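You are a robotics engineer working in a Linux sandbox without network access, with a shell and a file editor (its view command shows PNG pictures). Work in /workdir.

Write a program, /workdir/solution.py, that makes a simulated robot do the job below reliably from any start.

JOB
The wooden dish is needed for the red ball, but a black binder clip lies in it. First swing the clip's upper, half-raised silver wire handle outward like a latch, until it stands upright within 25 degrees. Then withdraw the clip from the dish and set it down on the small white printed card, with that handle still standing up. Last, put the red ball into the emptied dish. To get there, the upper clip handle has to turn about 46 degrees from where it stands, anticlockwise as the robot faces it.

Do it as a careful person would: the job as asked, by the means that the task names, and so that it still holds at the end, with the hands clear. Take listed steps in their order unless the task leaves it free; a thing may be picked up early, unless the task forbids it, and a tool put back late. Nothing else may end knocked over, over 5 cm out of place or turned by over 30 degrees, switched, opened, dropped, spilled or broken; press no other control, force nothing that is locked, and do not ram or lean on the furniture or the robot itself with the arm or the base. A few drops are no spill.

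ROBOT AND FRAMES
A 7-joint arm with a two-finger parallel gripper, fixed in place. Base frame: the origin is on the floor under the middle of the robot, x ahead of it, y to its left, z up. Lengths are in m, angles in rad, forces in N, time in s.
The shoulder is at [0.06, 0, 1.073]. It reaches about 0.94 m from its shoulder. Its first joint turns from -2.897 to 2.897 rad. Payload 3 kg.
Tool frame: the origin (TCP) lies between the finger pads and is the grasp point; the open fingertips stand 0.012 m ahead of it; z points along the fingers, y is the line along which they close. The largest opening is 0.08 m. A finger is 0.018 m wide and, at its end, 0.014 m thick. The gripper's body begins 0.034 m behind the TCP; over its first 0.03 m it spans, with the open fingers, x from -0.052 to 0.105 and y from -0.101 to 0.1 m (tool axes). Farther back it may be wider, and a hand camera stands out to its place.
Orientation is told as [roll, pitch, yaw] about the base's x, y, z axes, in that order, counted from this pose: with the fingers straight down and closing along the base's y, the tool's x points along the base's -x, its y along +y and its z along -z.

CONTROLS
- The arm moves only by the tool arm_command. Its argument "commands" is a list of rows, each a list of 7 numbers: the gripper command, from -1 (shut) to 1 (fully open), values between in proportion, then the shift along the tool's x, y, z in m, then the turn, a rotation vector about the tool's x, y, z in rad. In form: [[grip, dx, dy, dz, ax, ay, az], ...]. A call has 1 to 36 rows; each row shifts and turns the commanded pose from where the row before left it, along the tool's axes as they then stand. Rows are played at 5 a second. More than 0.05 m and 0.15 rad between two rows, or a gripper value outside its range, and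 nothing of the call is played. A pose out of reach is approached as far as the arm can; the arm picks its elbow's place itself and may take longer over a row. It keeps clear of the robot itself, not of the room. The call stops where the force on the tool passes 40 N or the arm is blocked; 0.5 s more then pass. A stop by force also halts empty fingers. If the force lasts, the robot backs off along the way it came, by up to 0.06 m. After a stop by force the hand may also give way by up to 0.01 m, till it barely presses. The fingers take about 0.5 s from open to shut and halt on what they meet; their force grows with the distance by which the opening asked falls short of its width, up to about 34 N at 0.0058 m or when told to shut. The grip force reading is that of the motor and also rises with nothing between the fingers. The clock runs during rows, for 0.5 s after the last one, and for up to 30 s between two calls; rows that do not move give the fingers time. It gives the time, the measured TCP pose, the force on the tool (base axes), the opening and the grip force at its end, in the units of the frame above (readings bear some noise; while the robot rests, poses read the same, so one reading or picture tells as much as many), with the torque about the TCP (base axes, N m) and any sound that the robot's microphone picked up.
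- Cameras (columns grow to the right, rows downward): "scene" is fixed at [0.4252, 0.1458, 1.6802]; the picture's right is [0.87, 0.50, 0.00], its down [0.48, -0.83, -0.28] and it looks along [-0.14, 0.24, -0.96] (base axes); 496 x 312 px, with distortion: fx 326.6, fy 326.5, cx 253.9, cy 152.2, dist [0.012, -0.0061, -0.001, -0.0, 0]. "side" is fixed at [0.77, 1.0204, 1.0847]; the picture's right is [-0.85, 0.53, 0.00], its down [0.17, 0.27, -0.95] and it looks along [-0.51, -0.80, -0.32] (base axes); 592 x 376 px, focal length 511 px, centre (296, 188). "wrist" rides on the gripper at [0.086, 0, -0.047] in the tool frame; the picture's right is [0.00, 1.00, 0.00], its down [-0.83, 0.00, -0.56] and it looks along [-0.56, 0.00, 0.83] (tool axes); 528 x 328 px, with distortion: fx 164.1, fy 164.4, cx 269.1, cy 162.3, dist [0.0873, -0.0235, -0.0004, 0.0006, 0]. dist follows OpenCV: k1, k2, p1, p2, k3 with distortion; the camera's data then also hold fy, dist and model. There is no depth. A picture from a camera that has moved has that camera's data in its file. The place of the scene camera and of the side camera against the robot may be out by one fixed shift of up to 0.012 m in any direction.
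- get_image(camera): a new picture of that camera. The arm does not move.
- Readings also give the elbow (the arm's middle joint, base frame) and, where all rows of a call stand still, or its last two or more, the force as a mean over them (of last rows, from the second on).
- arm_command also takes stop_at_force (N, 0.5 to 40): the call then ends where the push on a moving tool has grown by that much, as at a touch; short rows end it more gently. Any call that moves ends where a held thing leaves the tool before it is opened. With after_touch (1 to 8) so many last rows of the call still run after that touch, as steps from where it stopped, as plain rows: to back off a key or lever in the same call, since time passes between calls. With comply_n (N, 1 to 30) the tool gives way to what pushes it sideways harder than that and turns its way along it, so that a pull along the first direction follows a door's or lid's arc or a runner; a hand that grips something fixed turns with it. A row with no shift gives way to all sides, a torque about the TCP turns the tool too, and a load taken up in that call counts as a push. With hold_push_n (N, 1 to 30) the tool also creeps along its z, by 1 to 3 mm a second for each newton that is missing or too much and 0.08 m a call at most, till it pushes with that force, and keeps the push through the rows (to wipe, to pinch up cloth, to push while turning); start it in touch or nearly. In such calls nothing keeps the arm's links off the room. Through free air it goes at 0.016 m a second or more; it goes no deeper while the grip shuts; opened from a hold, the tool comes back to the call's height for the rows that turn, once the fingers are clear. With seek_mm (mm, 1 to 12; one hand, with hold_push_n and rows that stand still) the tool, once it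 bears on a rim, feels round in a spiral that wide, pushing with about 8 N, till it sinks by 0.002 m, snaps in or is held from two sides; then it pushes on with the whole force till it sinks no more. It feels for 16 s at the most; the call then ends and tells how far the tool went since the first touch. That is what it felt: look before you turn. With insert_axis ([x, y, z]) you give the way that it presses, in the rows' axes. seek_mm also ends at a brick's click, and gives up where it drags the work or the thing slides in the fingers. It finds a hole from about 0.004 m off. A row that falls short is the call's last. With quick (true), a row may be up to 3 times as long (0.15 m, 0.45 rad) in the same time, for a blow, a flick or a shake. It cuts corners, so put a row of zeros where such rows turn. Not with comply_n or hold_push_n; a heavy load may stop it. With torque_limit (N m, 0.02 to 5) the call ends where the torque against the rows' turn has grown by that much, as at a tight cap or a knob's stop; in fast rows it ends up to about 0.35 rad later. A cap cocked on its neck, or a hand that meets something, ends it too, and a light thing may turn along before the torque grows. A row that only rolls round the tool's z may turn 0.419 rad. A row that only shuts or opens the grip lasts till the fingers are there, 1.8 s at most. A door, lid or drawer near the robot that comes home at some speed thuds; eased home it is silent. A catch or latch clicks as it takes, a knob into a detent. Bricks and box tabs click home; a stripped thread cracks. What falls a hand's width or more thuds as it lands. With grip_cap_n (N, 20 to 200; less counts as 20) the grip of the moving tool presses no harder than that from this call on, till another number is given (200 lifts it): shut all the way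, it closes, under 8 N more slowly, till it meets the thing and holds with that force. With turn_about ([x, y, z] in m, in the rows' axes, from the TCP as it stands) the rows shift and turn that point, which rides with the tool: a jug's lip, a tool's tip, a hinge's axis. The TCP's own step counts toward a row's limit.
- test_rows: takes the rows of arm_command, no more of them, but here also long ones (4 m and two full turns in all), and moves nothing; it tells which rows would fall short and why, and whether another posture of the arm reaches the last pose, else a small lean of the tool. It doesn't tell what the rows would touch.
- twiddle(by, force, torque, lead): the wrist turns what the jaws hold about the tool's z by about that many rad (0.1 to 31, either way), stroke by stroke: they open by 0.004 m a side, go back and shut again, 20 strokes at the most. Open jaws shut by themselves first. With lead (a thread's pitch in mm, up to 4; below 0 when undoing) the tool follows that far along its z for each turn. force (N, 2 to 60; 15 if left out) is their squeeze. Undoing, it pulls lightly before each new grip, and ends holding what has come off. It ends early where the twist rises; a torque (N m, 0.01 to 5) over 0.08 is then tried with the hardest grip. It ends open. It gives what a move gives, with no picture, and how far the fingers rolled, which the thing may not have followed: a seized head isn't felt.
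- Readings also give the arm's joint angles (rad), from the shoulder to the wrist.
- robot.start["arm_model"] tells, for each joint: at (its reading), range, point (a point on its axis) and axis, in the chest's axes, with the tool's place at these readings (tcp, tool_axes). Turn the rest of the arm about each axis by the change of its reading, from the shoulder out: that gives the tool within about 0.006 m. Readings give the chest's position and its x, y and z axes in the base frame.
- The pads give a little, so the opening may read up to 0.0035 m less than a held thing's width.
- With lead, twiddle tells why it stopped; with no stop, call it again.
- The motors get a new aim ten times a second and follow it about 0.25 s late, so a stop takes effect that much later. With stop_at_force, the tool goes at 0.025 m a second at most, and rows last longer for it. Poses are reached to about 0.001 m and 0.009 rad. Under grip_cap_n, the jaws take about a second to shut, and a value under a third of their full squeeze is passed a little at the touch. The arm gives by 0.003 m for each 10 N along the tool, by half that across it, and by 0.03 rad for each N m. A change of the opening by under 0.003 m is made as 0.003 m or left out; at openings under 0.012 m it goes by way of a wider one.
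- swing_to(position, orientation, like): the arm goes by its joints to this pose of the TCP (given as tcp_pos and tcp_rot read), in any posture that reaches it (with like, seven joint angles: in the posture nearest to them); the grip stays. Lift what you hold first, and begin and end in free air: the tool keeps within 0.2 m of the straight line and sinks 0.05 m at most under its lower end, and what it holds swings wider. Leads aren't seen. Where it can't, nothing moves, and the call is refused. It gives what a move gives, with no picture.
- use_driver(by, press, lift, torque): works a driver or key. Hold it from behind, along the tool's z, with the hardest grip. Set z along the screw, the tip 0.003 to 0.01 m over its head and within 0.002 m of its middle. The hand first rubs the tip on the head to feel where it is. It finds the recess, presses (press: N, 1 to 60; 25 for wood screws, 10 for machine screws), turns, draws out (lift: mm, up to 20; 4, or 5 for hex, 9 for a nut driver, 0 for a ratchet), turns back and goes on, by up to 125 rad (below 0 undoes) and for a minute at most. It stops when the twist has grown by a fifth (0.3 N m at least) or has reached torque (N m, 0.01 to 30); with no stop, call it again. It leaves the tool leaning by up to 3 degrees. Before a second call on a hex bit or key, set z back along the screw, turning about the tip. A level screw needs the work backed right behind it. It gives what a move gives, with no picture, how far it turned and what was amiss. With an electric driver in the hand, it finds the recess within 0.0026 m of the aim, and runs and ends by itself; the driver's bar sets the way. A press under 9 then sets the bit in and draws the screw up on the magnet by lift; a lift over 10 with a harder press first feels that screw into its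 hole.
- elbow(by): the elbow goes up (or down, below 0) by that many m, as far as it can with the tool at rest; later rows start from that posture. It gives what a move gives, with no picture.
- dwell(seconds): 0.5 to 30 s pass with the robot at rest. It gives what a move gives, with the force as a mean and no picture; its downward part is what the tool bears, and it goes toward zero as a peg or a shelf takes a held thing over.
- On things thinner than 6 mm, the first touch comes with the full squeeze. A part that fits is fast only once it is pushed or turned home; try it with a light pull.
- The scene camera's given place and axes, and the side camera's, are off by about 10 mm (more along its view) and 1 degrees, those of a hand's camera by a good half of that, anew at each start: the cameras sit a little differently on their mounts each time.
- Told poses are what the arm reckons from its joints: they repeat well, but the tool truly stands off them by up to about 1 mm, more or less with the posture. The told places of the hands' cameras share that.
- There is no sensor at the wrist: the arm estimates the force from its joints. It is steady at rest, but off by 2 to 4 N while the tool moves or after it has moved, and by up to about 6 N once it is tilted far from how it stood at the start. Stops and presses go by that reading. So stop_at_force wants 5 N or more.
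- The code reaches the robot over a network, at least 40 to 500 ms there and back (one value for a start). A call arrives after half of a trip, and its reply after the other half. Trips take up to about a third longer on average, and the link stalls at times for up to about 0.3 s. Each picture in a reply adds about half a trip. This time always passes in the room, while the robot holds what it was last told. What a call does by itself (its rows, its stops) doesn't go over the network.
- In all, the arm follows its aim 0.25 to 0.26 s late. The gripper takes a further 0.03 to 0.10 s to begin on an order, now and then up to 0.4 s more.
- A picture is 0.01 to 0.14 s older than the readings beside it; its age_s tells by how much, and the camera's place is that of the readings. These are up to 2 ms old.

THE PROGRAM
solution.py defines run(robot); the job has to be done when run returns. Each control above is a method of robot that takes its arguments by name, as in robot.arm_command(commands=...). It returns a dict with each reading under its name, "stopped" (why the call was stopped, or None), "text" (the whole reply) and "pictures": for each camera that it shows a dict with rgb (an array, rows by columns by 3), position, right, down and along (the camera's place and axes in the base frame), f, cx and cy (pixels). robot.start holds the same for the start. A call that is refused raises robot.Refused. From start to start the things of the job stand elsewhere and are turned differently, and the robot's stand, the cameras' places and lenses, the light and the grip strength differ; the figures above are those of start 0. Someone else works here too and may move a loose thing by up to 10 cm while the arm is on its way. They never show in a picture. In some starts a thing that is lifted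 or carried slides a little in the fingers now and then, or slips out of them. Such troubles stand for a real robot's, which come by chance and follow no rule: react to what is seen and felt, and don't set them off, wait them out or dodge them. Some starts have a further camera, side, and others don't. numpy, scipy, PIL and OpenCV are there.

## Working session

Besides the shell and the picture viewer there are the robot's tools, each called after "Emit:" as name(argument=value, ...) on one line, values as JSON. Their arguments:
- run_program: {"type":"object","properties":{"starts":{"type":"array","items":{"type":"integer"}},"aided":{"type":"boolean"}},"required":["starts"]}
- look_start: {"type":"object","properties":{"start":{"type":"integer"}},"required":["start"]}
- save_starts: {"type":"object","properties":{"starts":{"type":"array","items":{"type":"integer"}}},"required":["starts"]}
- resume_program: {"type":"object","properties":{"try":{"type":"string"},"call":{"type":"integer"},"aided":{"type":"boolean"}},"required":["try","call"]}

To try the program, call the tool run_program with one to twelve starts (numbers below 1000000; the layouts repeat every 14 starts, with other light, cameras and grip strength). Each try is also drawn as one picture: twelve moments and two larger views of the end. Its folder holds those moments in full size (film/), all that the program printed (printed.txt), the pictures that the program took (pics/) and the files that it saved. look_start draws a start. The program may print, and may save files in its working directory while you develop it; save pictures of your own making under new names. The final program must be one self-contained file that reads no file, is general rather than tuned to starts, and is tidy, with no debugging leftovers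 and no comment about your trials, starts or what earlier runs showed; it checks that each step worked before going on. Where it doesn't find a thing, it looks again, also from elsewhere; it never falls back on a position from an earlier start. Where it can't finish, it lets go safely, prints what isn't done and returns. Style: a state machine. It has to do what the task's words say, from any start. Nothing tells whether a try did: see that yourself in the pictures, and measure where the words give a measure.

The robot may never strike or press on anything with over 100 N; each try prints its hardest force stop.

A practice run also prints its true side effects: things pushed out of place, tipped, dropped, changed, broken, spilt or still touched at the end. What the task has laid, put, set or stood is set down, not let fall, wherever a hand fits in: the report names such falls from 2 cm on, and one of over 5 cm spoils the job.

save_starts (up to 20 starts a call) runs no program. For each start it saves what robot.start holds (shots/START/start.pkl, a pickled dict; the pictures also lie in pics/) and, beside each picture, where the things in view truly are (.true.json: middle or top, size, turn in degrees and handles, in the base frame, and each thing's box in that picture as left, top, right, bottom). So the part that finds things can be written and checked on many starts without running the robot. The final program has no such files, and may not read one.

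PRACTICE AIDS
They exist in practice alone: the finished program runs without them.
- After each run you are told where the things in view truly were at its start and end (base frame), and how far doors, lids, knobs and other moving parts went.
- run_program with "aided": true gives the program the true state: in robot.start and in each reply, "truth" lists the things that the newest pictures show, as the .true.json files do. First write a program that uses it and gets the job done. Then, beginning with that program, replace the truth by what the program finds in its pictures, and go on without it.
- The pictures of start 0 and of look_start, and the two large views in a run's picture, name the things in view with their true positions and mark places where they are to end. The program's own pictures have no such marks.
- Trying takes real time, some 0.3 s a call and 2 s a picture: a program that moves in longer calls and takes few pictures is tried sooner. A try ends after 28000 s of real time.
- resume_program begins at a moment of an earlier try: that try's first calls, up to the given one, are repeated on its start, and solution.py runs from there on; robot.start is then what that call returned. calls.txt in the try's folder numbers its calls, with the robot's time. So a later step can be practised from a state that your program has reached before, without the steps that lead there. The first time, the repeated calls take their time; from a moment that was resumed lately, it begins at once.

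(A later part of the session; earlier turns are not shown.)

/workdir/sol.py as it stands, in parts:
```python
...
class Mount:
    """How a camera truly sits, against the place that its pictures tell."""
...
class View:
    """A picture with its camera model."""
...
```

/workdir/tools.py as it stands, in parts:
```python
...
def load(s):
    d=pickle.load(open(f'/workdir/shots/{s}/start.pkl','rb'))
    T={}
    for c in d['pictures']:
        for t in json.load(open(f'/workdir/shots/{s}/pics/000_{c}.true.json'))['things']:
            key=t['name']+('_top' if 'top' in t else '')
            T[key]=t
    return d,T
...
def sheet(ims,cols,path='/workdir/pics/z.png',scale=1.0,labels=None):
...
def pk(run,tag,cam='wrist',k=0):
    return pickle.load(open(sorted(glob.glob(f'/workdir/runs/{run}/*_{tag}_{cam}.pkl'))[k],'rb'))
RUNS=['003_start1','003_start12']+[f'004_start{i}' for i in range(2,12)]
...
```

```bash
cd /workdir && wc -l src/*; grep -v "^  picture" runs/008_start13/log.txt | cut -c1-200 | grep -v "choose" | head -150
```

```text
  229 src/10_view.py
   76 src/20_dish.py
  159 src/30_clip.py
   76 src/40_card.py
   38 src/50_ball.py
  132 src/60_arm.py
  460 src/70_job.py
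 1170 total
STATE find_dish t 0.0 table None
  move 11 {} Pose([0.3428 0.5796 0.9602] yaw 64 lean [-0. -0.]) gap 0.08 F [-1.5, 1.1, -0.5] q4,7 1.81 0.033  
     fit_rim [0.4038 0.6998 0.7663]
STATE study_dish t 3.6 table 0.7388
  move 18 {} Pose([0.3715 0.6911 0.8384] yaw 154 lean [  5. -24.]) gap 0.08 F [-1.7, -0.4, -0.4] q4,7 1.452 -1.011  
  move 17 {} Pose([0.3943 0.6794 0.8391] yaw 64 lean [13. -7.]) gap 0.08 F [-2.5, -0.1, 0.6] q4,7 1.527 0.073  
  move 14 {} Pose([0.3885 0.676  0.839 ] yaw -16 lean [18. -9.]) gap 0.08 F [-0.2, -0.5, -0.4] q4,7 1.621 1.239  
  move 7 {} Pose([0.4271 0.6746 0.8392] yaw -26 lean [18. 19.]) gap 0.08 F [-2.6, 0.6, 0.8] q4,7 1.25 1.129  
     fit_rim [0.3888 0.7003 0.7768]
     find_clip Clip([0.3831 0.7059 0.7565] yaw -45.5 tilt 0.0 handle 51.4 {'body': 0.55, 'lower': 0.59, 'upper': 0.45})
STATE swing_handle t 20.5 table 0.7495
  move 1 {} Pose([0.4271 0.6744 0.839 ] yaw -26 lean [19. 19.]) gap 0.034 F [-2.7, 0.3, 0.5] q4,7 1.251 1.127  
  move 8 {} Pose([0.4175 0.6716 0.8207] yaw -46 lean [25. 25.]) gap 0.034 F [-2.5, 0.2, 0.6] q4,7 1.309 1.302  
  move 11 {'stop_at_force': 12} Pose([0.3961 0.6921 0.7803] yaw -46 lean [25. 25.]) gap 0.034 F [-1.0, 0.6, 0.9] q4,7 1.232 1.314  
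  move 1 {'grip_cap_n': 20} Pose([0.3958 0.6925 0.7806] yaw -45 lean [25. 25.]) gap 0.0162 F [-1.2, 1.4, -0.4] q4,7 1.23 1.316  
  move 12 {'stop_at_force': 18} Pose([0.3808 0.7078 0.7867] yaw -46 lean [-6. -6.]) gap 0.0162 F [-1.2, 0.6, 0.9] q4,7 0.871 1.932  
  move 1 {} Pose([0.3807 0.7079 0.7868] yaw -46 lean [-6. -6.]) gap 0.0342 F [-1.2, 0.7, 0.9] q4,7 0.871 1.932  
  move 10 {'stop_at_force': 15} Pose([0.381  0.7079 0.8267] yaw -46 lean [-6. -6.]) gap 0.0342 F [-0.1, 1.0, -0.5] q4,7 0.911 1.927  
STATE inspect_clip t 37.9 table 0.7495
  move 11 {} Pose([0.381  0.7061 0.8501] yaw 4 lean [-0.  0.]) gap 0.0342 F [-0.7, -0.2, 0.2] q4,7 1.049 1.023  
  move 13 {} Pose([0.3826 0.7035 0.849 ] yaw 85 lean [0. 0.]) gap 0.0342 F [-1.5, 0.6, 0.0] q4,7 1.08 -0.298  
     find_clip Clip([0.3831 0.7054 0.756 ] yaw -46.4 tilt 0.0 handle 95.6 {'body': 0.57, 'lower': 0.67, 'upper': 0.62})
STATE find_card t 45.1 table 0.7495
     spot_card [0.801, Card([0.275 0.448 0.749] 160)]
  move 13 {} Pose([0.2537 0.4472 0.8574] yaw 4 lean [ 0. -0.]) gap 0.0342 F [-1.2, 1.5, 0.3] q4,7 2.445 1.045  
     spot_card [0.7928, Card([0.242 0.448 0.749] 160)]
  move 15 {} Pose([0.2448 0.4277 0.8587] yaw 98 lean [0. 0.]) gap 0.0342 F [-1.0, 0.8, 1.2] q4,7 2.517 -0.529  
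     spot_card [0.8107, Card([0.242 0.448 0.749] 160)]
STATE pick_clip t 55.6 table 0.7495
  move 24 {} Pose([0.3803 0.7076 0.8363] yaw -46 lean [-0. -0.]) gap 0.0342 F [-1.9, -0.2, 0.2] q4,7 1.04 1.815  
  move 11 {'stop_at_force': 12} Pose([0.3798 0.7081 0.7876] yaw -46 lean [-0.  0.]) gap 0.0342 F [-1.1, 0.8, -0.6] q4,7 0.997 1.826  
  move 1 {'grip_cap_n': 20} Pose([0.3799 0.7081 0.7877] yaw -46 lean [-0.  0.]) gap 0.0162 F [-1.1, 0.8, -0.6] q4,7 0.997 1.826  
  move 4 {'stop_at_force': 15} Pose([0.3803 0.7075 0.8241] yaw -47 lean [-0.  0.]) gap 0.0162 F [-1.1, 1.3, 0.6] q4,7 1.033 1.826  
     held_clip Clip([0.3834 0.7045 0.7927] yaw -47.0 tilt -1.2 handle 96.8 {'body': 0.7, 'lower': 0.69, 'upper': 0.68})
STATE carry_clip t 70.0 table 0.7495
  move 20 {} Pose([0.2429 0.4476 0.8248] yaw -20 lean [-0.  0.]) gap 0.0162 F [-0.1, 1.6, 0.1] q4,7 2.443 1.353  
     held_clip Clip([0.2474 0.4463 0.7932] yaw -20.7 tilt 0.3 handle 95.3 {'body': 0.79, 'lower': 0.78, 'upper': 0.59})
     spot_card [0.3367, Card([0.242 0.448 0.749] 160)]
     spot_card [0.3367, Card([0.242 0.448 0.749] 160)]
STATE set_clip_down t 75.5 table 0.7495
  move 3 {'stop_at_force': 12} Pose([0.2441 0.4469 0.802 ] yaw -20 lean [-0.  0.]) gap 0.0162 F [-0.9, 1.6, -0.1] q4,7 2.431 1.316  
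     held_clip Clip([0.2494 0.4452 0.7702] yaw -21.2 tilt -2.9 handle 98.5 {'body': 0.74, 'lower': 0.66, 'upper': 0.71})
  move 13 {'stop_at_force': 6} Pose([0.241  0.4484 0.7841] yaw -20 lean [-0.  0.]) gap 0.0162 F [-1.0, 1.1, 0.5] q4,7 2.419 1.3  
  move 1 {} Pose([0.2409 0.4484 0.7841] yaw -19 lean [-0.  0.]) gap 0.0342 F [-1.1, 1.2, 0.2] q4,7 2.419 1.297  
  move 10 {'stop_at_force': 15} Pose([0.2414 0.448  0.8235] yaw -19 lean [-0.  0.]) gap 0.0342 F [-2.3, 0.7, -1.0] q4,7 2.443 1.354  
STATE inspect_clip t 85.8 table 0.7495
  move 10 {} Pose([0.2438 0.4456 0.8494] yaw 29 lean [-0. -0.]) gap 0.0342 F [-1.4, 1.2, -0.1] q4,7 2.459 0.599  
  move 13 {} Pose([0.2475 0.4448 0.8493] yaw 109 lean [0. 0.]) gap 0.0342 F [-1.3, 0.9, 0.9] q4,7 2.459 -0.737  
     find_clip Clip([0.2443 0.4474 0.7524] yaw -20.5 tilt 0.0 handle 95.3 {'body': 0.67, 'lower': 0.69, 'upper': 0.69})
     spot_card [0.1844, Card([0.239 0.448 0.749] 160)]
     spot_card [0.1005, Card([0.242 0.445 0.749] -20)]
     spot_card [0.3902, Card([0.317 0.358 0.749] -50)]
     spot_card [0.3104, Card([0.35  0.481 0.749] -120)]
STATE find_ball t 92.7 table 0.7495
  move 1 {} Pose([0.2475 0.4448 0.8493] yaw 109 lean [0. 0.]) gap 0.0798 F [-1.3, 0.9, 0.9] q4,7 2.459 -0.737  
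     spot_balls [[1.0, [0.604  0.2754 0.7692]], [0.281, [0.6032 0.2766 0.7692]]]
  move 27 {} Pose([0.5542 0.3736 0.9003] yaw -63 lean [-0. -0.]) gap 0.0798 F [-1.5, 1.4, 0.9] q4,7 1.934 1.496  
  move 3 {'stop_at_force': 15} Pose([0.5814 0.3202 0.8997] yaw -63 lean [-0. -0.]) gap 0.0798 F [-2.7, 2.2, -0.4] q4,7 1.965 1.396  
     spot_balls [[1.0, [0.5813 0.2739 0.7692]], [0.7425, [0.5809 0.2745 0.7692]]]
STATE pick_ball t 104.8 table 0.7495
  move 1 {} Pose([0.5814 0.3202 0.8997] yaw -63 lean [-0. -0.]) gap 0.0598 F [-2.7, 2.2, -0.4] q4,7 1.965 1.396  
  move 4 {'stop_at_force': 15} Pose([0.5818 0.2741 0.8392] yaw -66 lean [0. 0.]) gap 0.0598 F [-1.7, 1.6, 0.9] q4,7 2.053 1.295  
     spot_balls [[1.0, [0.5818 0.2744 0.7692]], [0.6166, [0.5811 0.2754 0.7692]]]
  move 16 {'stop_at_force': 12} Pose([0.5815 0.2736 0.7713] yaw -66 lean [-0. -0.]) gap 0.0598 F [-1.5, 1.2, 0.1] q4,7 2.009 1.232  
  move 1 {'grip_cap_n': 20} Pose([0.5816 0.2736 0.7711] yaw -66 lean [-0. -0.]) gap 0.0319 F [-1.4, 1.0, 0.4] q4,7 2.009 1.232  
  move 4 {'stop_at_force': 15} Pose([0.5816 0.2747 0.8123] yaw -66 lean [-0. -0.]) gap 0.0319 F [-0.6, 0.7, -0.7] q4,7 2.037 1.274  
STATE carry_ball t 120.5 table 0.7495
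  move 36 {} Pose([0.3947 0.6883 0.8154] yaw 61 lean [0. 0.]) gap 0.0319 F [-0.7, 0.8, -1.0] q4,7 1.145 0.028  
  move 2 {} Pose([0.389  0.7001 0.8125] yaw 65 lean [ 0. -0.]) gap 0.0319 F [-0.5, 0.6, -0.9] q4,7 1.07 -0.012  
     fit_rim [0.3888 0.7003 0.7768]
STATE set_ball_down t 129.9 table 0.7495
  move 4 {'stop_at_force': 12} Pose([0.389  0.7001 0.7857] yaw 65 lean [ 0. -0.]) gap 0.0319 F [-1.6, 1.3, 1.5] q4,7 1.04 -0.014  
  move 11 {'stop_at_force': 6} Pose([0.3891 0.7003 0.7714] yaw 65 lean [ 0. -0.]) gap 0.0319 F [-0.9, 0.8, -0.2] q4,7 1.021 -0.007  
  move 1 {} Pose([0.3892 0.7004 0.7715] yaw 65 lean [ 0. -0.]) gap 0.0409 F [-0.8, 0.8, 0.0] q4,7 1.021 -0.007  
  move 10 {'stop_at_force': 15} Pose([0.389  0.7006 0.8105] yaw 65 lean [ 0. -0.]) gap 0.0409 F [-1.4, 1.3, -2.0] q4,7 1.063 -0.005  
STATE check_ball t 139.4 table 0.7495
  move 4 {} Pose([0.3917 0.7064 0.8528] yaw 65 lean [-4.  2.]) gap 0.0409 F [-1.0, 0.6, -0.5] q4,7 0.834 -0.014  
     fit_rim [0.389  0.7002 0.7768]
     spot_balls [[1.0, [0.3887 0.6988 0.7692]], [0.9717, [0.3888 0.6988 0.7692]]]
STATE inspect_clip t 141.8 table 0.7495
  move 10 {} Pose([0.2431 0.4455 0.8503] yaw 30 lean [-0.  0.]) gap 0.0409 F [-1.7, 0.5, -0.6] q4,7 2.457 0.602  
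  move 13 {} Pose([0.2455 0.4454 0.8494] yaw 109 lean [-0. -0.]) gap 0.0409 F [-1.9, 0.9, 1.0] q4,7 2.459 -0.71  
     find_clip Clip([0.2444 0.4469 0.753 ] yaw -20.1 tilt 0.0 handle 95.2 {'body': 0.67, 'lower': 0.69, 'upper': 0.71})
     spot_card [0.1627, Card([0.242 0.448 0.749] 160)]
     spot_card [0.1231, Card([0.242 0.445 0.749] -20)]
     spot_card [0.3714, Card([0.317 0.358 0.749] -50)]
     spot_card [0.2901, Card([0.35  0.481 0.749] -120)]
  move 2 {} Pose([0.2454 0.4455 0.8494] yaw 109 lean [-0. -0.]) gap 0.0409 F [-1.9, 1.0, 1.1] q4,7 2.459 -0.709  
```

View /workdir/runs/008_start13/film.png

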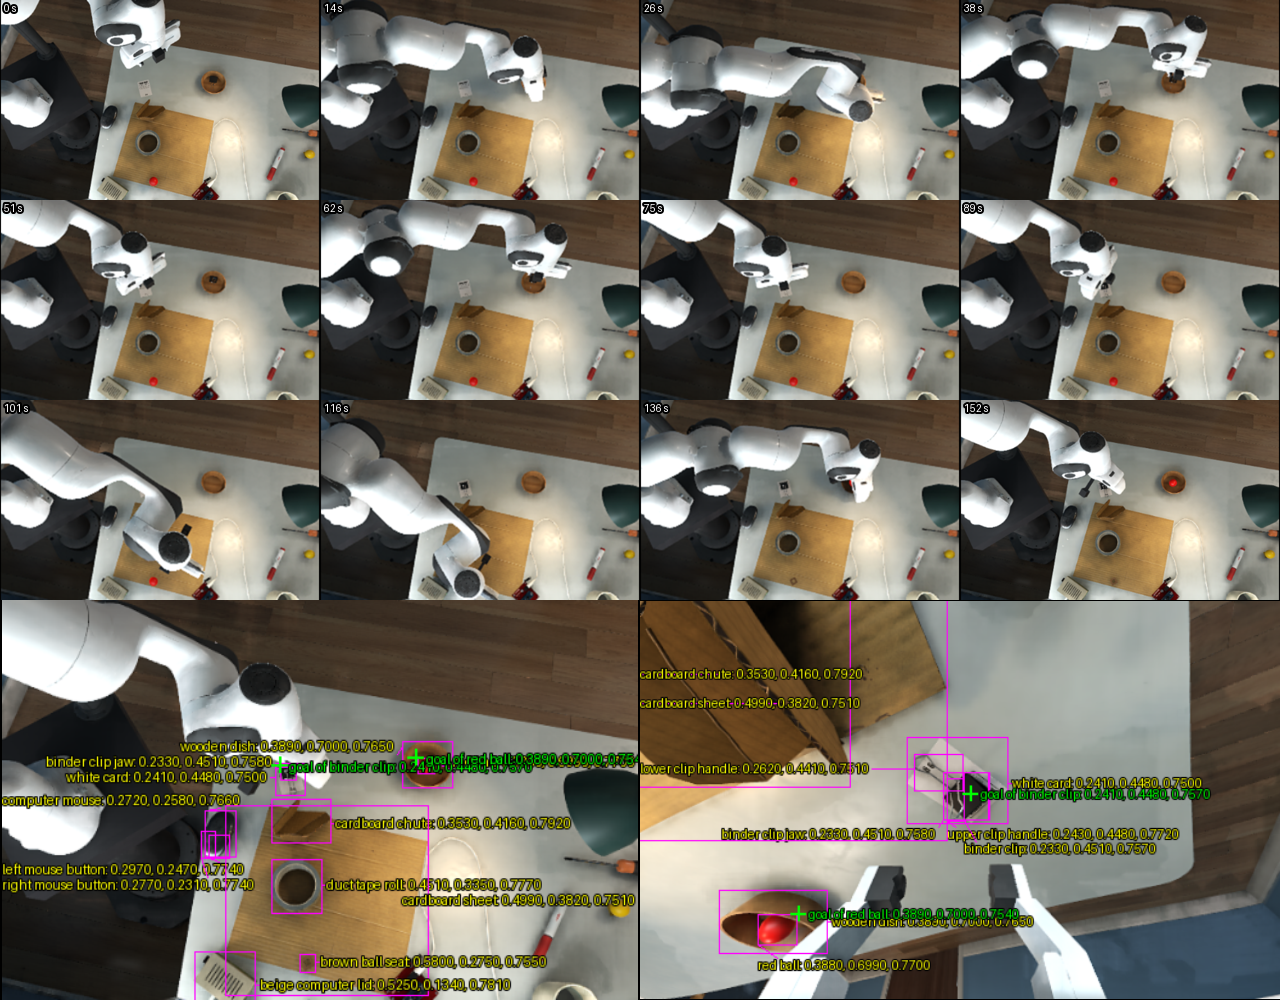

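```bash
cd /workdir && cat >> tools.py <<'E'
def dv(run,n):
    import sol
    p,d,e,o=pickle.load(open(f'/workdir/runs/{run}/v{n:02d}.pkl','rb')); m=sol.Mount(); m.error=e; m.offsets=list(o)
    return sol.View(p,m,d)
E
cat > t.py <<'E'
from tools import *
from sol import *
for run in RUNS[:6]:
    for tag in ('ball1','balllift','done'):
        p,d,T=pk(run,tag)
        if 'brown ball seat' in T: print(run,tag,T['brown ball seat'])
print([k for k in T])
ims=[]
for n in (12,13,14,15,16,17,18,19,20):
    v=dv('008_start13',n); im=v.rgb.copy(); im[v.covered>0]=im[v.covered>0]*.6+[0,60,0]; ims.append(im.astype(np.uint8))
sheet(ims,3)
E
python3 t.py; grep picture runs/008_start13/log.txt | tail -12 | cut -c1-330
```

```text
003_start1 ball1 {'name': 'brown ball seat', 'centre': [0.687, 0.24, 0.755], 'size': [0.023, 0.023, 0.004], 'yaw': -93.0, 'tilt': 0, 'foot_top_z': [0.753, 0.757]}
003_start1 balllift {'name': 'brown ball seat', 'centre': [0.687, 0.24, 0.755], 'size': [0.023, 0.023, 0.004], 'yaw': -93.0, 'tilt': 0, 'foot_top_z': [0.753, 0.757]}
003_start1 done {'name': 'brown ball seat', 'centre': [0.687, 0.24, 0.755], 'size': [0.023, 0.023, 0.004], 'yaw': -93.0, 'tilt': 0, 'foot_top_z': [0.753, 0.757]}
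003_start12 ball1 {'name': 'brown ball seat', 'centre': [0.581, 0.205, 0.755], 'size': [0.023, 0.023, 0.004], 'yaw': -93.0, 'tilt': 0, 'foot_top_z': [0.753, 0.757]}
003_start12 balllift {'name': 'brown ball seat', 'centre': [0.583, 0.206, 0.755], 'size': [0.023, 0.023, 0.004], 'yaw': -93.0, 'tilt': 0, 'foot_top_z': [0.753, 0.757]}
003_start12 done {'name': 'brown ball seat', 'centre': [0.583, 0.206, 0.755], 'size': [0.023, 0.023, 0.004], 'yaw': -93.0, 'tilt': 0, 'foot_top_z': [0.753, 0.757]}
004_start2 ball1 {'name': 'brown ball seat', 'centre': [0.616, 0.17, 0.755], 'size': [0.023, 0.023, 0.004], 'yaw': -93.0, 'tilt': 0, 'foot_top_z': [0.753, 0.757]}
004_start2 balllift {'name': 'brown ball seat', 'centre': [0.616, 0.169, 0.755], 'size': [0.023, 0.023, 0.004], 'yaw': -93.0, 'tilt': 0, 'foot_top_z': [0.753, 0.757]}
004_start2 done {'name': 'brown ball seat', 'centre': [0.616, 0.169, 0.755], 'size': [0.023, 0.023, 0.004], 'yaw': -93.0, 'tilt': 0, 'foot_top_z': [0.753, 0.757]}
004_start3 ball1 {'name': 'brown ball seat', 'centre': [0.687, 0.24, 0.755], 'size': [0.023, 0.023, 0.004], 'yaw': -93.0, 'tilt': 0, 'foot_top_z': [0.753, 0.757]}
004_start3 balllift {'name': 'brown ball seat', 'centre': [0.687, 0.24, 0.755], 'size': [0.023, 0.023, 0.004], 'yaw': -93.0, 'tilt': 0, 'foot_top_z': [0.753, 0.757]}
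004_start3 done {'name': 'brown ball seat', 'centre': [0.687, 0.24, 0.755], 'size': [0.023, 0.023, 0.004], 'yaw': -93.0, 'tilt': 0, 'foot_top_z': [0.753, 0.757]}
004_start4 ball1 {'name': 'brown ball seat', 'centre': [0.616, 0.17, 0.755], 'size': [0.023, 0.023, 0.004], 'yaw': -93.0, 'tilt': 0, 'foot_top_z': [0.753, 0.757]}
004_start4 balllift {'name': 'brown ball seat', 'centre': [0.617, 0.17, 0.755], 'size': [0.023, 0.023, 0.004], 'yaw': -93.0, 'tilt': 0, 'foot_top_z': [0.753, 0.757]}
004_start4 done {'name': 'brown ball seat', 'centre': [0.617, 0.17, 0.755], 'size': [0.023, 0.023, 0.004], 'yaw': -93.0, 'tilt': 0, 'foot_top_z': [0.753, 0.757]}
004_start5 ball1 {'name': 'brown ball seat', 'centre': [0.581, 0.276, 0.755], 'size': [0.023, 0.023, 0.004], 'yaw': -93.0, 'tilt': 0, 'foot_top_z': [0.753, 0.757]}
004_start5 balllift {'name': 'brown ball seat', 'centre': [0.581, 0.276, 0.755], 'size': [0.023, 0.023, 0.004], 'yaw': -93.0, 'tilt': 0, 'foot_top_z': [0.753, 0.757]}
004_start5 done {'name': 'brown ball seat', 'centre': [0.581, 0.276, 0.755], 'size': [0.023, 0.023, 0.004], 'yaw': -93.0, 'tilt': 0, 'foot_top_z': [0.753, 0.757]}
['upper clip handle', 'binder clip', 'white card', 'red ball', 'wooden dish_top', 'cardboard chute', 'computer mouse', 'right mouse button', 'left mouse button', 'duct tape roll', 'cardboard sheet', 'wooden dish', 'lower clip handle', 'binder clip jaw', 'lamp shade', 'white power cable', 'three-pin coupler', 'three-pin plug', 'white power plug', 'marker pen', 'mouse wheel', 'monitor screen', 'brown ball seat', 'brown jumper wire', 'red jumper wire', 'foil sachet', 'dark red jumper wire', 'orange jumper wire', 'beige computer lid', 'red wire socket', 'computer power plug', 'monitor', 'single wire socket', 'green mini computer']
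  picture 11 [('upper cl', [0.383, 0.706, 0.757], 88.2, None), ('binder c', [0.375, 0.714, 0.76], -136.0, 0), ('white ca', [0.241, 0.448, 0.75], 70.0, 0), ('red ball', [0.581, 0.276, 0.773], -135.0, 0), ('wooden d', [0.389, 0.7, 0.754], -135.0, None), ('binder c', [0.366, 0.723, 0.766], -0.0, None), ('wooden d', [0.389, 0.7, 0.7
  picture 12 [('upper cl', [0.383, 0.704, 0.793], 88.5, None), ('binder c', [0.375, 0.713, 0.797], -137.0, 0), ('white ca', [0.241, 0.448, 0.75], 70.0, 0), ('red ball', [0.581, 0.276, 0.773], -135.0, 0), ('wooden d', [0.389, 0.7, 0.754], -135.0, None), ('binder c', [0.367, 0.722, 0.803], -0.0, None), ('wooden d', [0.389, 0.7, 0.
  picture 13 [('upper cl', [0.246, 0.446, 0.794], 88.3, None), ('binder c', [0.235, 0.45, 0.798], -110.0, 0), ('white ca', [0.241, 0.448, 0.75], 70.0, 0), ('red ball', [0.581, 0.276, 0.773], -135.0, 0), ('wooden d', [0.389, 0.7, 0.754], -135.0, None), ('binder c', [0.224, 0.454, 0.804], -0.0, None), ('cardboar', [0.353, 0.416, 0
  picture 14 [('upper cl', [0.248, 0.446, 0.771], 88.2, None), ('binder c', [0.236, 0.45, 0.775], -110.0, 0), ('white ca', [0.241, 0.448, 0.75], 70.0, 0), ('red ball', [0.581, 0.276, 0.773], -135.0, 0), ('wooden d', [0.389, 0.7, 0.754], -135.0, None), ('binder c', [0.225, 0.454, 0.781], -0.0, None), ('cardboar', [0.353, 0.416, 0
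  picture 15 [('upper cl', [0.245, 0.447, 0.753], 88.4, None), ('binder c', [0.233, 0.451, 0.757], -110.0, 0), ('white ca', [0.241, 0.448, 0.75], 70.0, 0), ('red ball', [0.581, 0.276, 0.773], -135.0, 0), ('wooden d', [0.389, 0.7, 0.754], -135.0, None), ('binder c', [0.222, 0.455, 0.763], -0.0, None), ('cardboar', [0.353, 0.416, 
  picture 16 [('upper cl', [0.245, 0.447, 0.753], 88.4, None), ('binder c', [0.233, 0.451, 0.757], -110.0, 0), ('white ca', [0.241, 0.448, 0.75], 70.0, 0), ('red ball', [0.581, 0.276, 0.773], -135.0, 0), ('wooden d', [0.389, 0.7, 0.754], -135.0, None), ('binder c', [0.222, 0.455, 0.763], -0.0, None), ('cardboar', [0.353, 0.416, 
  picture 17 [('upper cl', [0.245, 0.447, 0.753], 88.4, None), ('binder c', [0.233, 0.451, 0.757], -110.0, 0), ('white ca', [0.241, 0.448, 0.75], 70.0, 0), ('red ball', [0.581, 0.276, 0.773], -135.0, 0), ('wooden d', [0.389, 0.7, 0.754], -135.0, None), ('brown ba', [0.581, 0.276, 0.755], -93.0, 0), ('monitor ', [0.699, 0.171, 0.
  picture 18 [('upper cl', [0.245, 0.447, 0.753], 88.4, None), ('binder c', [0.233, 0.451, 0.757], -110.0, 0), ('white ca', [0.241, 0.448, 0.75], 70.0, 0), ('red ball', [0.581, 0.276, 0.773], -135.0, 0), ('wooden d', [0.389, 0.7, 0.754], -135.0, None), ('brown ba', [0.581, 0.276, 0.755], -93.0, 0), ('foil sac', [0.68, 0.239, 0.7
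  picture 19 [('upper cl', [0.245, 0.447, 0.753], 88.4, None), ('binder c', [0.233, 0.451, 0.757], -110.0, 0), ('white ca', [0.241, 0.448, 0.75], 70.0, 0), ('red ball', [0.388, 0.699, 0.814], -4.0, 1), ('wooden d', [0.389, 0.7, 0.754], -135.0, None), ('wooden d', [0.389, 0.7, 0.765], -135.0, 0), ('cardboar', [0.353, 0.416, 0.792
  picture 20 [('upper cl', [0.245, 0.447, 0.753], 88.4, None), ('binder c', [0.233, 0.451, 0.757], -110.0, 0), ('white ca', [0.241, 0.448, 0.75], 70.0, 0), ('red ball', [0.388, 0.699, 0.77], -4.0, 1), ('wooden d', [0.389, 0.7, 0.754], -135.0, None), ('wooden d', [0.389, 0.7, 0.765], -135.0, 0), ('cardboar', [0.353, 0.416, 0.792]
  picture 21 [('upper cl', [0.245, 0.447, 0.753], 88.4, None), ('binder c', [0.233, 0.451, 0.757], -110.0, 0), ('white ca', [0.241, 0.448, 0.75], 70.0, 0), ('red ball', [0.388, 0.699, 0.77], -4.0, 1), ('wooden d', [0.389, 0.7, 0.754], -135.0, None), ('binder c', [0.222, 0.455, 0.763], -0.0, None), ('cardboar', [0.353, 0.416, 0.7
  picture 22 [('upper cl', [0.245, 0.447, 0.753], 88.4, None), ('binder c', [0.233, 0.451, 0.757], -110.0, 0), ('white ca', [0.241, 0.448, 0.75], 70.0, 0), ('red ball', [0.388, 0.699, 0.77], -4.0, 1), ('wooden d', [0.389, 0.7, 0.754], -135.0, None), ('binder c', [0.222, 0.455, 0.763], -0.0, None), ('cardboar', [0.353, 0.416, 0.7
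```

View /workdir/pics/z.png

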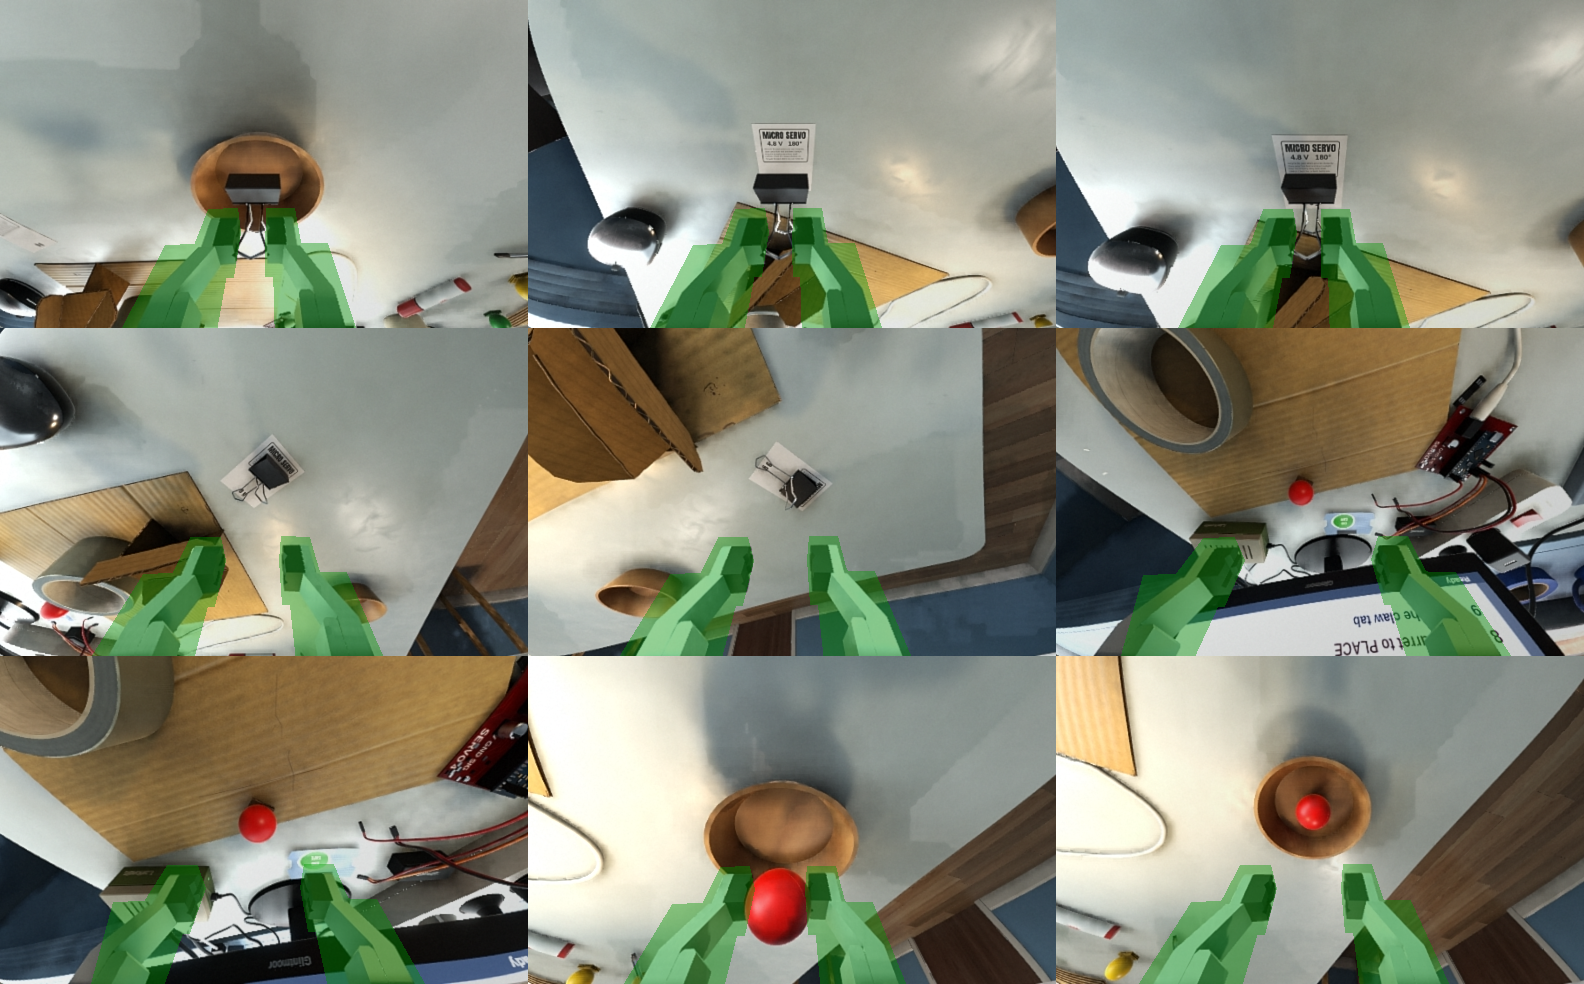

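```bash
cd /workdir && ls && cat build.sh && wc -l src/* && cat src/10_view.py src/20_dish.py
```

```text
build.sh
cal.pkl
dev_tail.py
exp.py
exp2.py
lib_head.py
pics
runs
shots
slides.py
sol.py
solution.py
src
start0
t.py
t_ball.py
t_cal.py
t_card.py
t_clip.py
t_clip2.py
t_dish.py
t_geo.py
t_hand.py
tools.py
cd /workdir; cat src/[0-9]*.py > sol.py
[ "$1" = dev ] && cat sol.py dev_tail.py > solution.py
[ "$1" = final ] && cp sol.py solution.py
python3 -c "import sol"
  229 src/10_view.py
   76 src/20_dish.py
  159 src/30_clip.py
   76 src/40_card.py
   38 src/50_ball.py
  132 src/60_arm.py
  460 src/70_job.py
 1170 total
"""Stand the binder clip's handle up, move the clip from the dish to the card, and put the red ball into the dish."""

from collections import Counter
from itertools import chain

import cv2
import numpy as np
from scipy import ndimage, optimize
from scipy.spatial.transform import Rotation

rad = np.radians
UP = np.array([0.0, 0.0, 1.0])
RING = np.array([[np.cos(a), np.sin(a), 0.0] for a in np.arange(90) * np.pi / 45])

# The robot (m, rad); places on the hand are in tool axes.
SHOULDER = np.array([0.06, 0.0, 1.073])
FINGERS_DOWN = np.diag([-1.0, 1.0, -1.0])
WRIST_MIDDLE, WRIST_PLAY = rad(45), rad(158)   # the hand's yaw against its bearing from the shoulder
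CAMERA_AT = np.array([0.086, 0.0, -0.0477])
CAMERA_ALONG = np.array([-0.5624, 0.0, 0.8269])
HAND_BODY = np.array([[x, y, z] for x in (-0.052, 0.105) for y in (-0.101, 0.101) for z in (-0.034, -0.064)])
HAND_SHADOW = np.array([[x, y, 0.0] for x in np.linspace(-0.05, 0.11, 9) for y in np.linspace(-0.1, 0.1, 11)
                        if x < 0.04 or abs(y) < 0.05])
FULL_OPENING = 0.08

# The things (m, rad).
DISH_RADIUS = 0.052
RIM_HEIGHT = 0.0275          # of the dish's outline, over the table
DISH_FLOOR = 0.004
DISH_WALL_SLOPE = rad(8)
CLIP_HALF_WIDTH = 0.0161
CLIP_LENGTH = 0.024
CLIP_HEIGHT = 0.0133
HINGE_HEIGHT = 0.003
WIRE_BENDS = ((0.002, 0.0049), (0.0195, 0.004), (0.0346, 0.0075), (0.0384, 0.0))   # from the hinge, half width
LOOP_WIDTH = 0.016
BALL_RADIUS = 0.0167
BALL_WIDTH = 0.032           # as the fingers read it
CARD_HALF = np.array([0.036, 0.025])
CARD_PRINT = ((0.0, 0.032, 0.020, 0.08), (0.023, 0.0305, 0.018, 0.35),   # from, to, half width, darkness
              (0.017, 0.0205, 0.014, 0.12), (-0.033, -0.026, 0.005, 0.35))

# The handling (m, rad, N); heights are over the table.
UPRIGHT, UPRIGHT_PLAY, SWING_EXTRA = rad(93), rad(14), rad(3)
PINCH_DISTANCE = 0.031       # from the hinge, along the handle
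PINCH_OPENING, BALL_OPENING, BALL_RELEASE = 0.034, 0.058, 0.041
GRIP_FORCE = 20
HINGE_PAST_MIDDLE = 0.006    # of the card: the clip's body and its lower handle then both lie on it
TRAVEL_HEIGHT = 0.10
CLIP_CARRY = 0.043           # of the hinge
BALL_GRASP, BALL_CARRY = 0.021, 0.063
FREE_STRIDE, CARRY_STRIDE = 0.035, 0.016   # per row


# ---------------------------------------------------------------- geometry

def turn(vector):
    return Rotation.from_rotvec(vector).as_matrix()


def heading(angle):
    return np.array([np.cos(angle), np.sin(angle), 0.0])


def azimuth(vector):
    return float(np.arctan2(vector[1], vector[0]))


def unit(vector):
    return vector / np.maximum(np.linalg.norm(vector, axis=-1, keepdims=True), 1e-12)


def level(vector):
    return np.asarray(vector) * [1.0, 1.0, 0.0]


def apart(a, b):
    """Horizontal distance."""
    return float(np.linalg.norm(level(np.asarray(a) - b)))


def wrap(angle, middle=0.0):
    return (angle - middle + np.pi) % (2 * np.pi) - np.pi + middle


def ramp(value, worst, best):
    return np.clip((value - worst) / (best - worst), 0, 1)


def corners(xs, ys, zs):
    return np.array([[x, y, z] for x in xs for y in ys for z in zs], float)


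def tool_axes(reading):
    return Rotation.from_euler("xyz", reading["tcp_rot"]).as_matrix() @ FINGERS_DOWN


# ---------------------------------------------------------------- pictures

class Mount:
    """How a camera truly sits, against the place that its pictures tell."""

    def __init__(self):
        self.error = np.zeros(6)   # shift and turn, in the camera's axes
        self.offsets = []          # told camera place minus the place that the TCP reading gives

    @property
    def offset(self):
        return level(np.mean(self.offsets, axis=0)) if self.offsets else np.zeros(3)


class View:
    """A picture with its camera model."""

    def __init__(self, picture, mount=None, reading=None):
        self.rgb = np.asarray(picture["rgb"], np.float32)[:, :, :3]
        self.told_at = np.array(picture["position"], float)
        self.told_axes = np.array([picture[k] for k in ("right", "down", "along")], float).T
        self.focal = np.array([picture["f"], picture.get("fy", picture["f"])])
        self.middle = np.array([picture["cx"], picture["cy"]])
        self.dist = np.array(picture.get("dist", np.zeros(5)), float)
        self.smooth = blur(self.rgb, 0.6)
        self.mount = mount or Mount()
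        self.covered = np.zeros(self.rgb.shape[:2], np.uint8)
        self._pose_key = None
        if reading is not None:
            tcp, axes = np.array(reading["tcp_pos"]), tool_axes(reading)
            self.mount.offsets.append(self.told_at - tcp - axes @ CAMERA_AT)
            self._cover_hand(tcp, axes, reading["finger_gap"])

    def pose(self):
        key = self.mount.error.tobytes(), len(self.mount.offsets)
        if key != self._pose_key:
            at = self.told_at - self.mount.offset + self.told_axes @ self.mount.error[:3]
            self._pose_key, self._pose = key, (at, self.told_axes @ turn(self.mount.error[3:]))
        return self._pose

    @property
    def at(self):
        return self.pose()[0]

    def project(self, points):
        """Pixels of base-frame points; far outside the picture for what lies beside or behind."""
        at, axes = self.pose()
        local = (np.asarray(points) - at) @ axes
        depth = np.maximum(local[..., 2], 1e-6)
        x, y = local[..., 0] / depth, local[..., 1] / depth
        r2 = np.minimum(x * x + y * y, 3.2)
        k1, k2, p1, p2, k3 = self.dist
        gain = 1 + r2 * (k1 + r2 * (k2 + r2 * k3))
        bent = np.stack([x * gain + 2 * p1 * x * y + p2 * (r2 + 2 * x * x),
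                         y * gain + p1 * (r2 + 2 * y * y) + 2 * p2 * x * y], axis=-1)
        return np.where(r2[..., None] < 3.2, bent * self.focal + self.middle, -1e4)

    def rays(self, pixels):
        flat = ((np.asarray(pixels, float) - self.middle) / self.focal).reshape(-1, 1, 2)
        flat = cv2.undistortPoints(flat, np.eye(3), self.dist).reshape(np.shape(pixels))
        return unit(np.concatenate([flat, np.ones_like(flat[..., :1])], axis=-1) @ self.pose()[1].T)

    def on_plane(self, pixels, height):
        rays = self.rays(pixels)
        return self.at + rays * (height - self.at[2]) / np.minimum(rays[..., 2:], -1e-3)

    def shows(self, pixels, margin=3):
        size = np.array(self.rgb.shape[1::-1])
        inside = np.all((pixels >= margin) & (pixels <= size - 1 - margin), axis=-1)
        return inside & (sample(self.covered, pixels) == 0)

    def cover(self, points):
        """Leave out the part of the picture that a thing with these corners hides."""
        pixels = self.project(points)
        pixels = pixels[pixels[:, 0] > -1e3].astype(np.int32)
        if len(pixels):
            cv2.fillConvexPoly(self.covered, cv2.convexHull(pixels), 1)

    def _cover_hand(self, tcp, axes, gap):
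        self.cover(tcp + corners((-0.052, 0.05), (-0.1, 0.1), (-0.036, -0.034)) @ axes.T)
        for side in (-1, 1):
            for half, inner, outer, ends in ((0.011, 0.0, 0.016, (0.014, -0.010)), (0.012, 0.004, 0.028, (-0.006, -0.04))):
                self.cover(tcp + corners((-half, half), (side * (gap / 2 + inner), side * (gap / 2 + outer)), ends) @ axes.T)


def sample(image, pixels):
    """Values of an image at an array of pixel places."""
    pixels = np.asarray(pixels, np.float32)
    flat = pixels.reshape(-1, 2)
    count = len(flat)
    flat = np.concatenate([flat, np.zeros((-count % 1024, 2), np.float32)]).reshape(-1, 1024, 2)
    values = cv2.remap(image, flat, None, cv2.INTER_LINEAR, borderMode=cv2.BORDER_REPLICATE)
    return values.reshape((-1,) + image.shape[2:])[:count].reshape(pixels.shape[:-1] + image.shape[2:])


def edges_near(view, pixels, normals, span, mix):
    """Where this mix of the colours rises most, within span of each pixel along its normal; and which are clear."""
    steps = np.arange(-span - 3, span + 3.01, 0.25)
    profile = sample(view.rgb, pixels[:, None] + steps[:, None] * normals[:, None]) @ mix
    slope = 4 * ndimage.gaussian_filter1d(profile, 2.5, axis=1, order=1, mode="nearest")
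    peak = np.argmax(slope[:, 12:-12], axis=1) + 12
    rows = np.arange(len(pixels))
    window = peak[:, None] + np.arange(-6, 7)
    weight = np.maximum(slope[rows[:, None], window] - 0.6 * slope[rows, peak][:, None], 1e-9)
    found = pixels + normals * ((weight * steps[window]).sum(axis=1) / weight.sum(axis=1))[:, None]
    return found, view.shows(found) & (slope[rows, peak] > 3)


class Plan:
    """A view laid flat on a level plane: a square grid round a middle point."""

    def __init__(self, view, middle, reach, cell):
        steps = np.arange(-round(reach / cell), round(reach / cell) + 1) * cell
        x, y = np.meshgrid(steps, steps)
        self.cell = cell
        self.points = np.stack([x, y, 0 * x], axis=-1) + middle
        pixels = view.project(self.points)
        self.rgb = sample(view.rgb, pixels)
        self.seen = view.shows(pixels)

    def shifted(self, image, dx, dy):
        """At each cell, the image's value (dx, dy) m from it."""
        shift = np.float32([[1, 0, -dx / self.cell], [0, 1, -dy / self.cell]])
        return cv2.warpAffine(image, shift, image.shape[1::-1], borderMode=cv2.BORDER_REPLICATE)


def blur(image, sigma):
    return cv2.GaussianBlur(image, (0, 0), sigma)


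def woodiness(rgb):
    return (rgb[..., 0] - rgb[..., 2]) / (rgb[..., 0] + rgb[..., 2] + 12)


# ---------------------------------------------------------------- the dish

def spot_dish(view, middle, reach):
    """The best wooden disc of the dish's size with its rim at the height of middle: (score, place)."""
    plan = Plan(view, middle, reach, 0.004)
    wood = blur(np.clip(woodiness(plan.rgb), -0.1, 0.45), 0.6)
    seen = plan.seen.astype(np.float32)
    score = np.zeros_like(wood)
    angles = np.arange(20) * np.pi / 10
    for angle in angles:
        def ring(image, radius):
            return plan.shifted(image, *(radius * heading(angle)[:2]))
        inside = np.minimum(ring(wood, DISH_RADIUS - 0.005), ring(wood, DISH_RADIUS - 0.013) + 0.1)
        outside = np.maximum(ring(wood, DISH_RADIUS + 0.006), ring(wood, DISH_RADIUS + 0.022) - 0.1)
        score += np.clip((inside - outside) / 0.35, -0.3, 1) * ring(seen, DISH_RADIUS + 0.006) / len(angles)
    best = np.unravel_index(np.argmax(score), score.shape)
    return float(score[best]), plan.points[best]


def rim_edge(view, rim, span):
    """Pixels on the dish's outline, sought within span pixels of where this rim would show."""
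    points = rim + DISH_RADIUS * RING
    pixels = view.project(points)
    along = unit(np.roll(pixels, -1, axis=0) - np.roll(pixels, 1, axis=0))
    normals = along[:, ::-1] * [1, -1]
    normals *= np.sign(np.sum(normals * (view.project(points + 0.002 * RING) - pixels), axis=1))[:, None]
    wood = np.median(sample(view.rgb, view.project(rim + 0.8 * DISH_RADIUS * RING)), axis=0)
    found, clear = edges_near(view, pixels, normals, span, [-wood[2] / max(wood[0], 1.0), 0, 1])
    wall = RING * np.cos(DISH_WALL_SLOPE) - UP * np.sin(DISH_WALL_SLOPE)
    is_outline = np.sum(wall * unit(view.at - points), axis=1) < -0.03
    return found[is_outline & clear]


def rim_misfit(view, pixels, rim):
    """How many pixels each of these lies outside the rim's outline."""
    out = unit(view.on_plane(pixels, rim[2]) - rim)
    nearest = view.project(rim + DISH_RADIUS * out)
    along = unit(view.project(rim + DISH_RADIUS * (out + 0.01 * np.cross(UP, out))) - nearest)
    gap = pixels - nearest
    return gap[:, 1] * along[:, 0] - gap[:, 0] * along[:, 1]


def fit_rim(views, guess, free="place"):
    """The middle of the rim that fits the outline in all views, or None.

    With free="height" its height is fitted too, and with free="mount" also how the camera sits."""
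    spots = [spot_dish(view, guess, 0.14) for view in views]
    if min(score for score, _ in spots) < 0.4:
        return None
    rims, mount = [rim for _, rim in spots], views[0].mount
    first_error = mount.error
    values = np.r_[np.mean(rims, axis=0), first_error]
    scale = 0.003 * np.eye(9)[:{"place": 2, "height": 3, "mount": 9}[free]]

    def misfits(trial):
        mount.error = trial[3:]
        return [rim_misfit(view, pixels, trial[:3]) for view, pixels in zip(views, edges)]

    def residuals(change):
        trial = values + change @ scale
        return np.concatenate([np.concatenate(misfits(trial)) / 0.5, trial[3:6] / 0.006, trial[6:] / 0.01])

    for span in (12, 4, 2):
        edges = [rim_edge(view, rim, span) for view, rim in zip(views, rims)]
        if min(map(len, edges)) < 15:
            break
        change = optimize.least_squares(residuals, np.zeros(len(scale)), loss="soft_l1", xtol=1e-4, ftol=1e-5).x
        values = values + change @ scale
        rims = [values[:3]] * len(views)
    else:
        if max(np.median(abs(misfit)) for misfit in misfits(values)) < 0.8:
            return values[:3]
    mount.error = first_error
    return None
```

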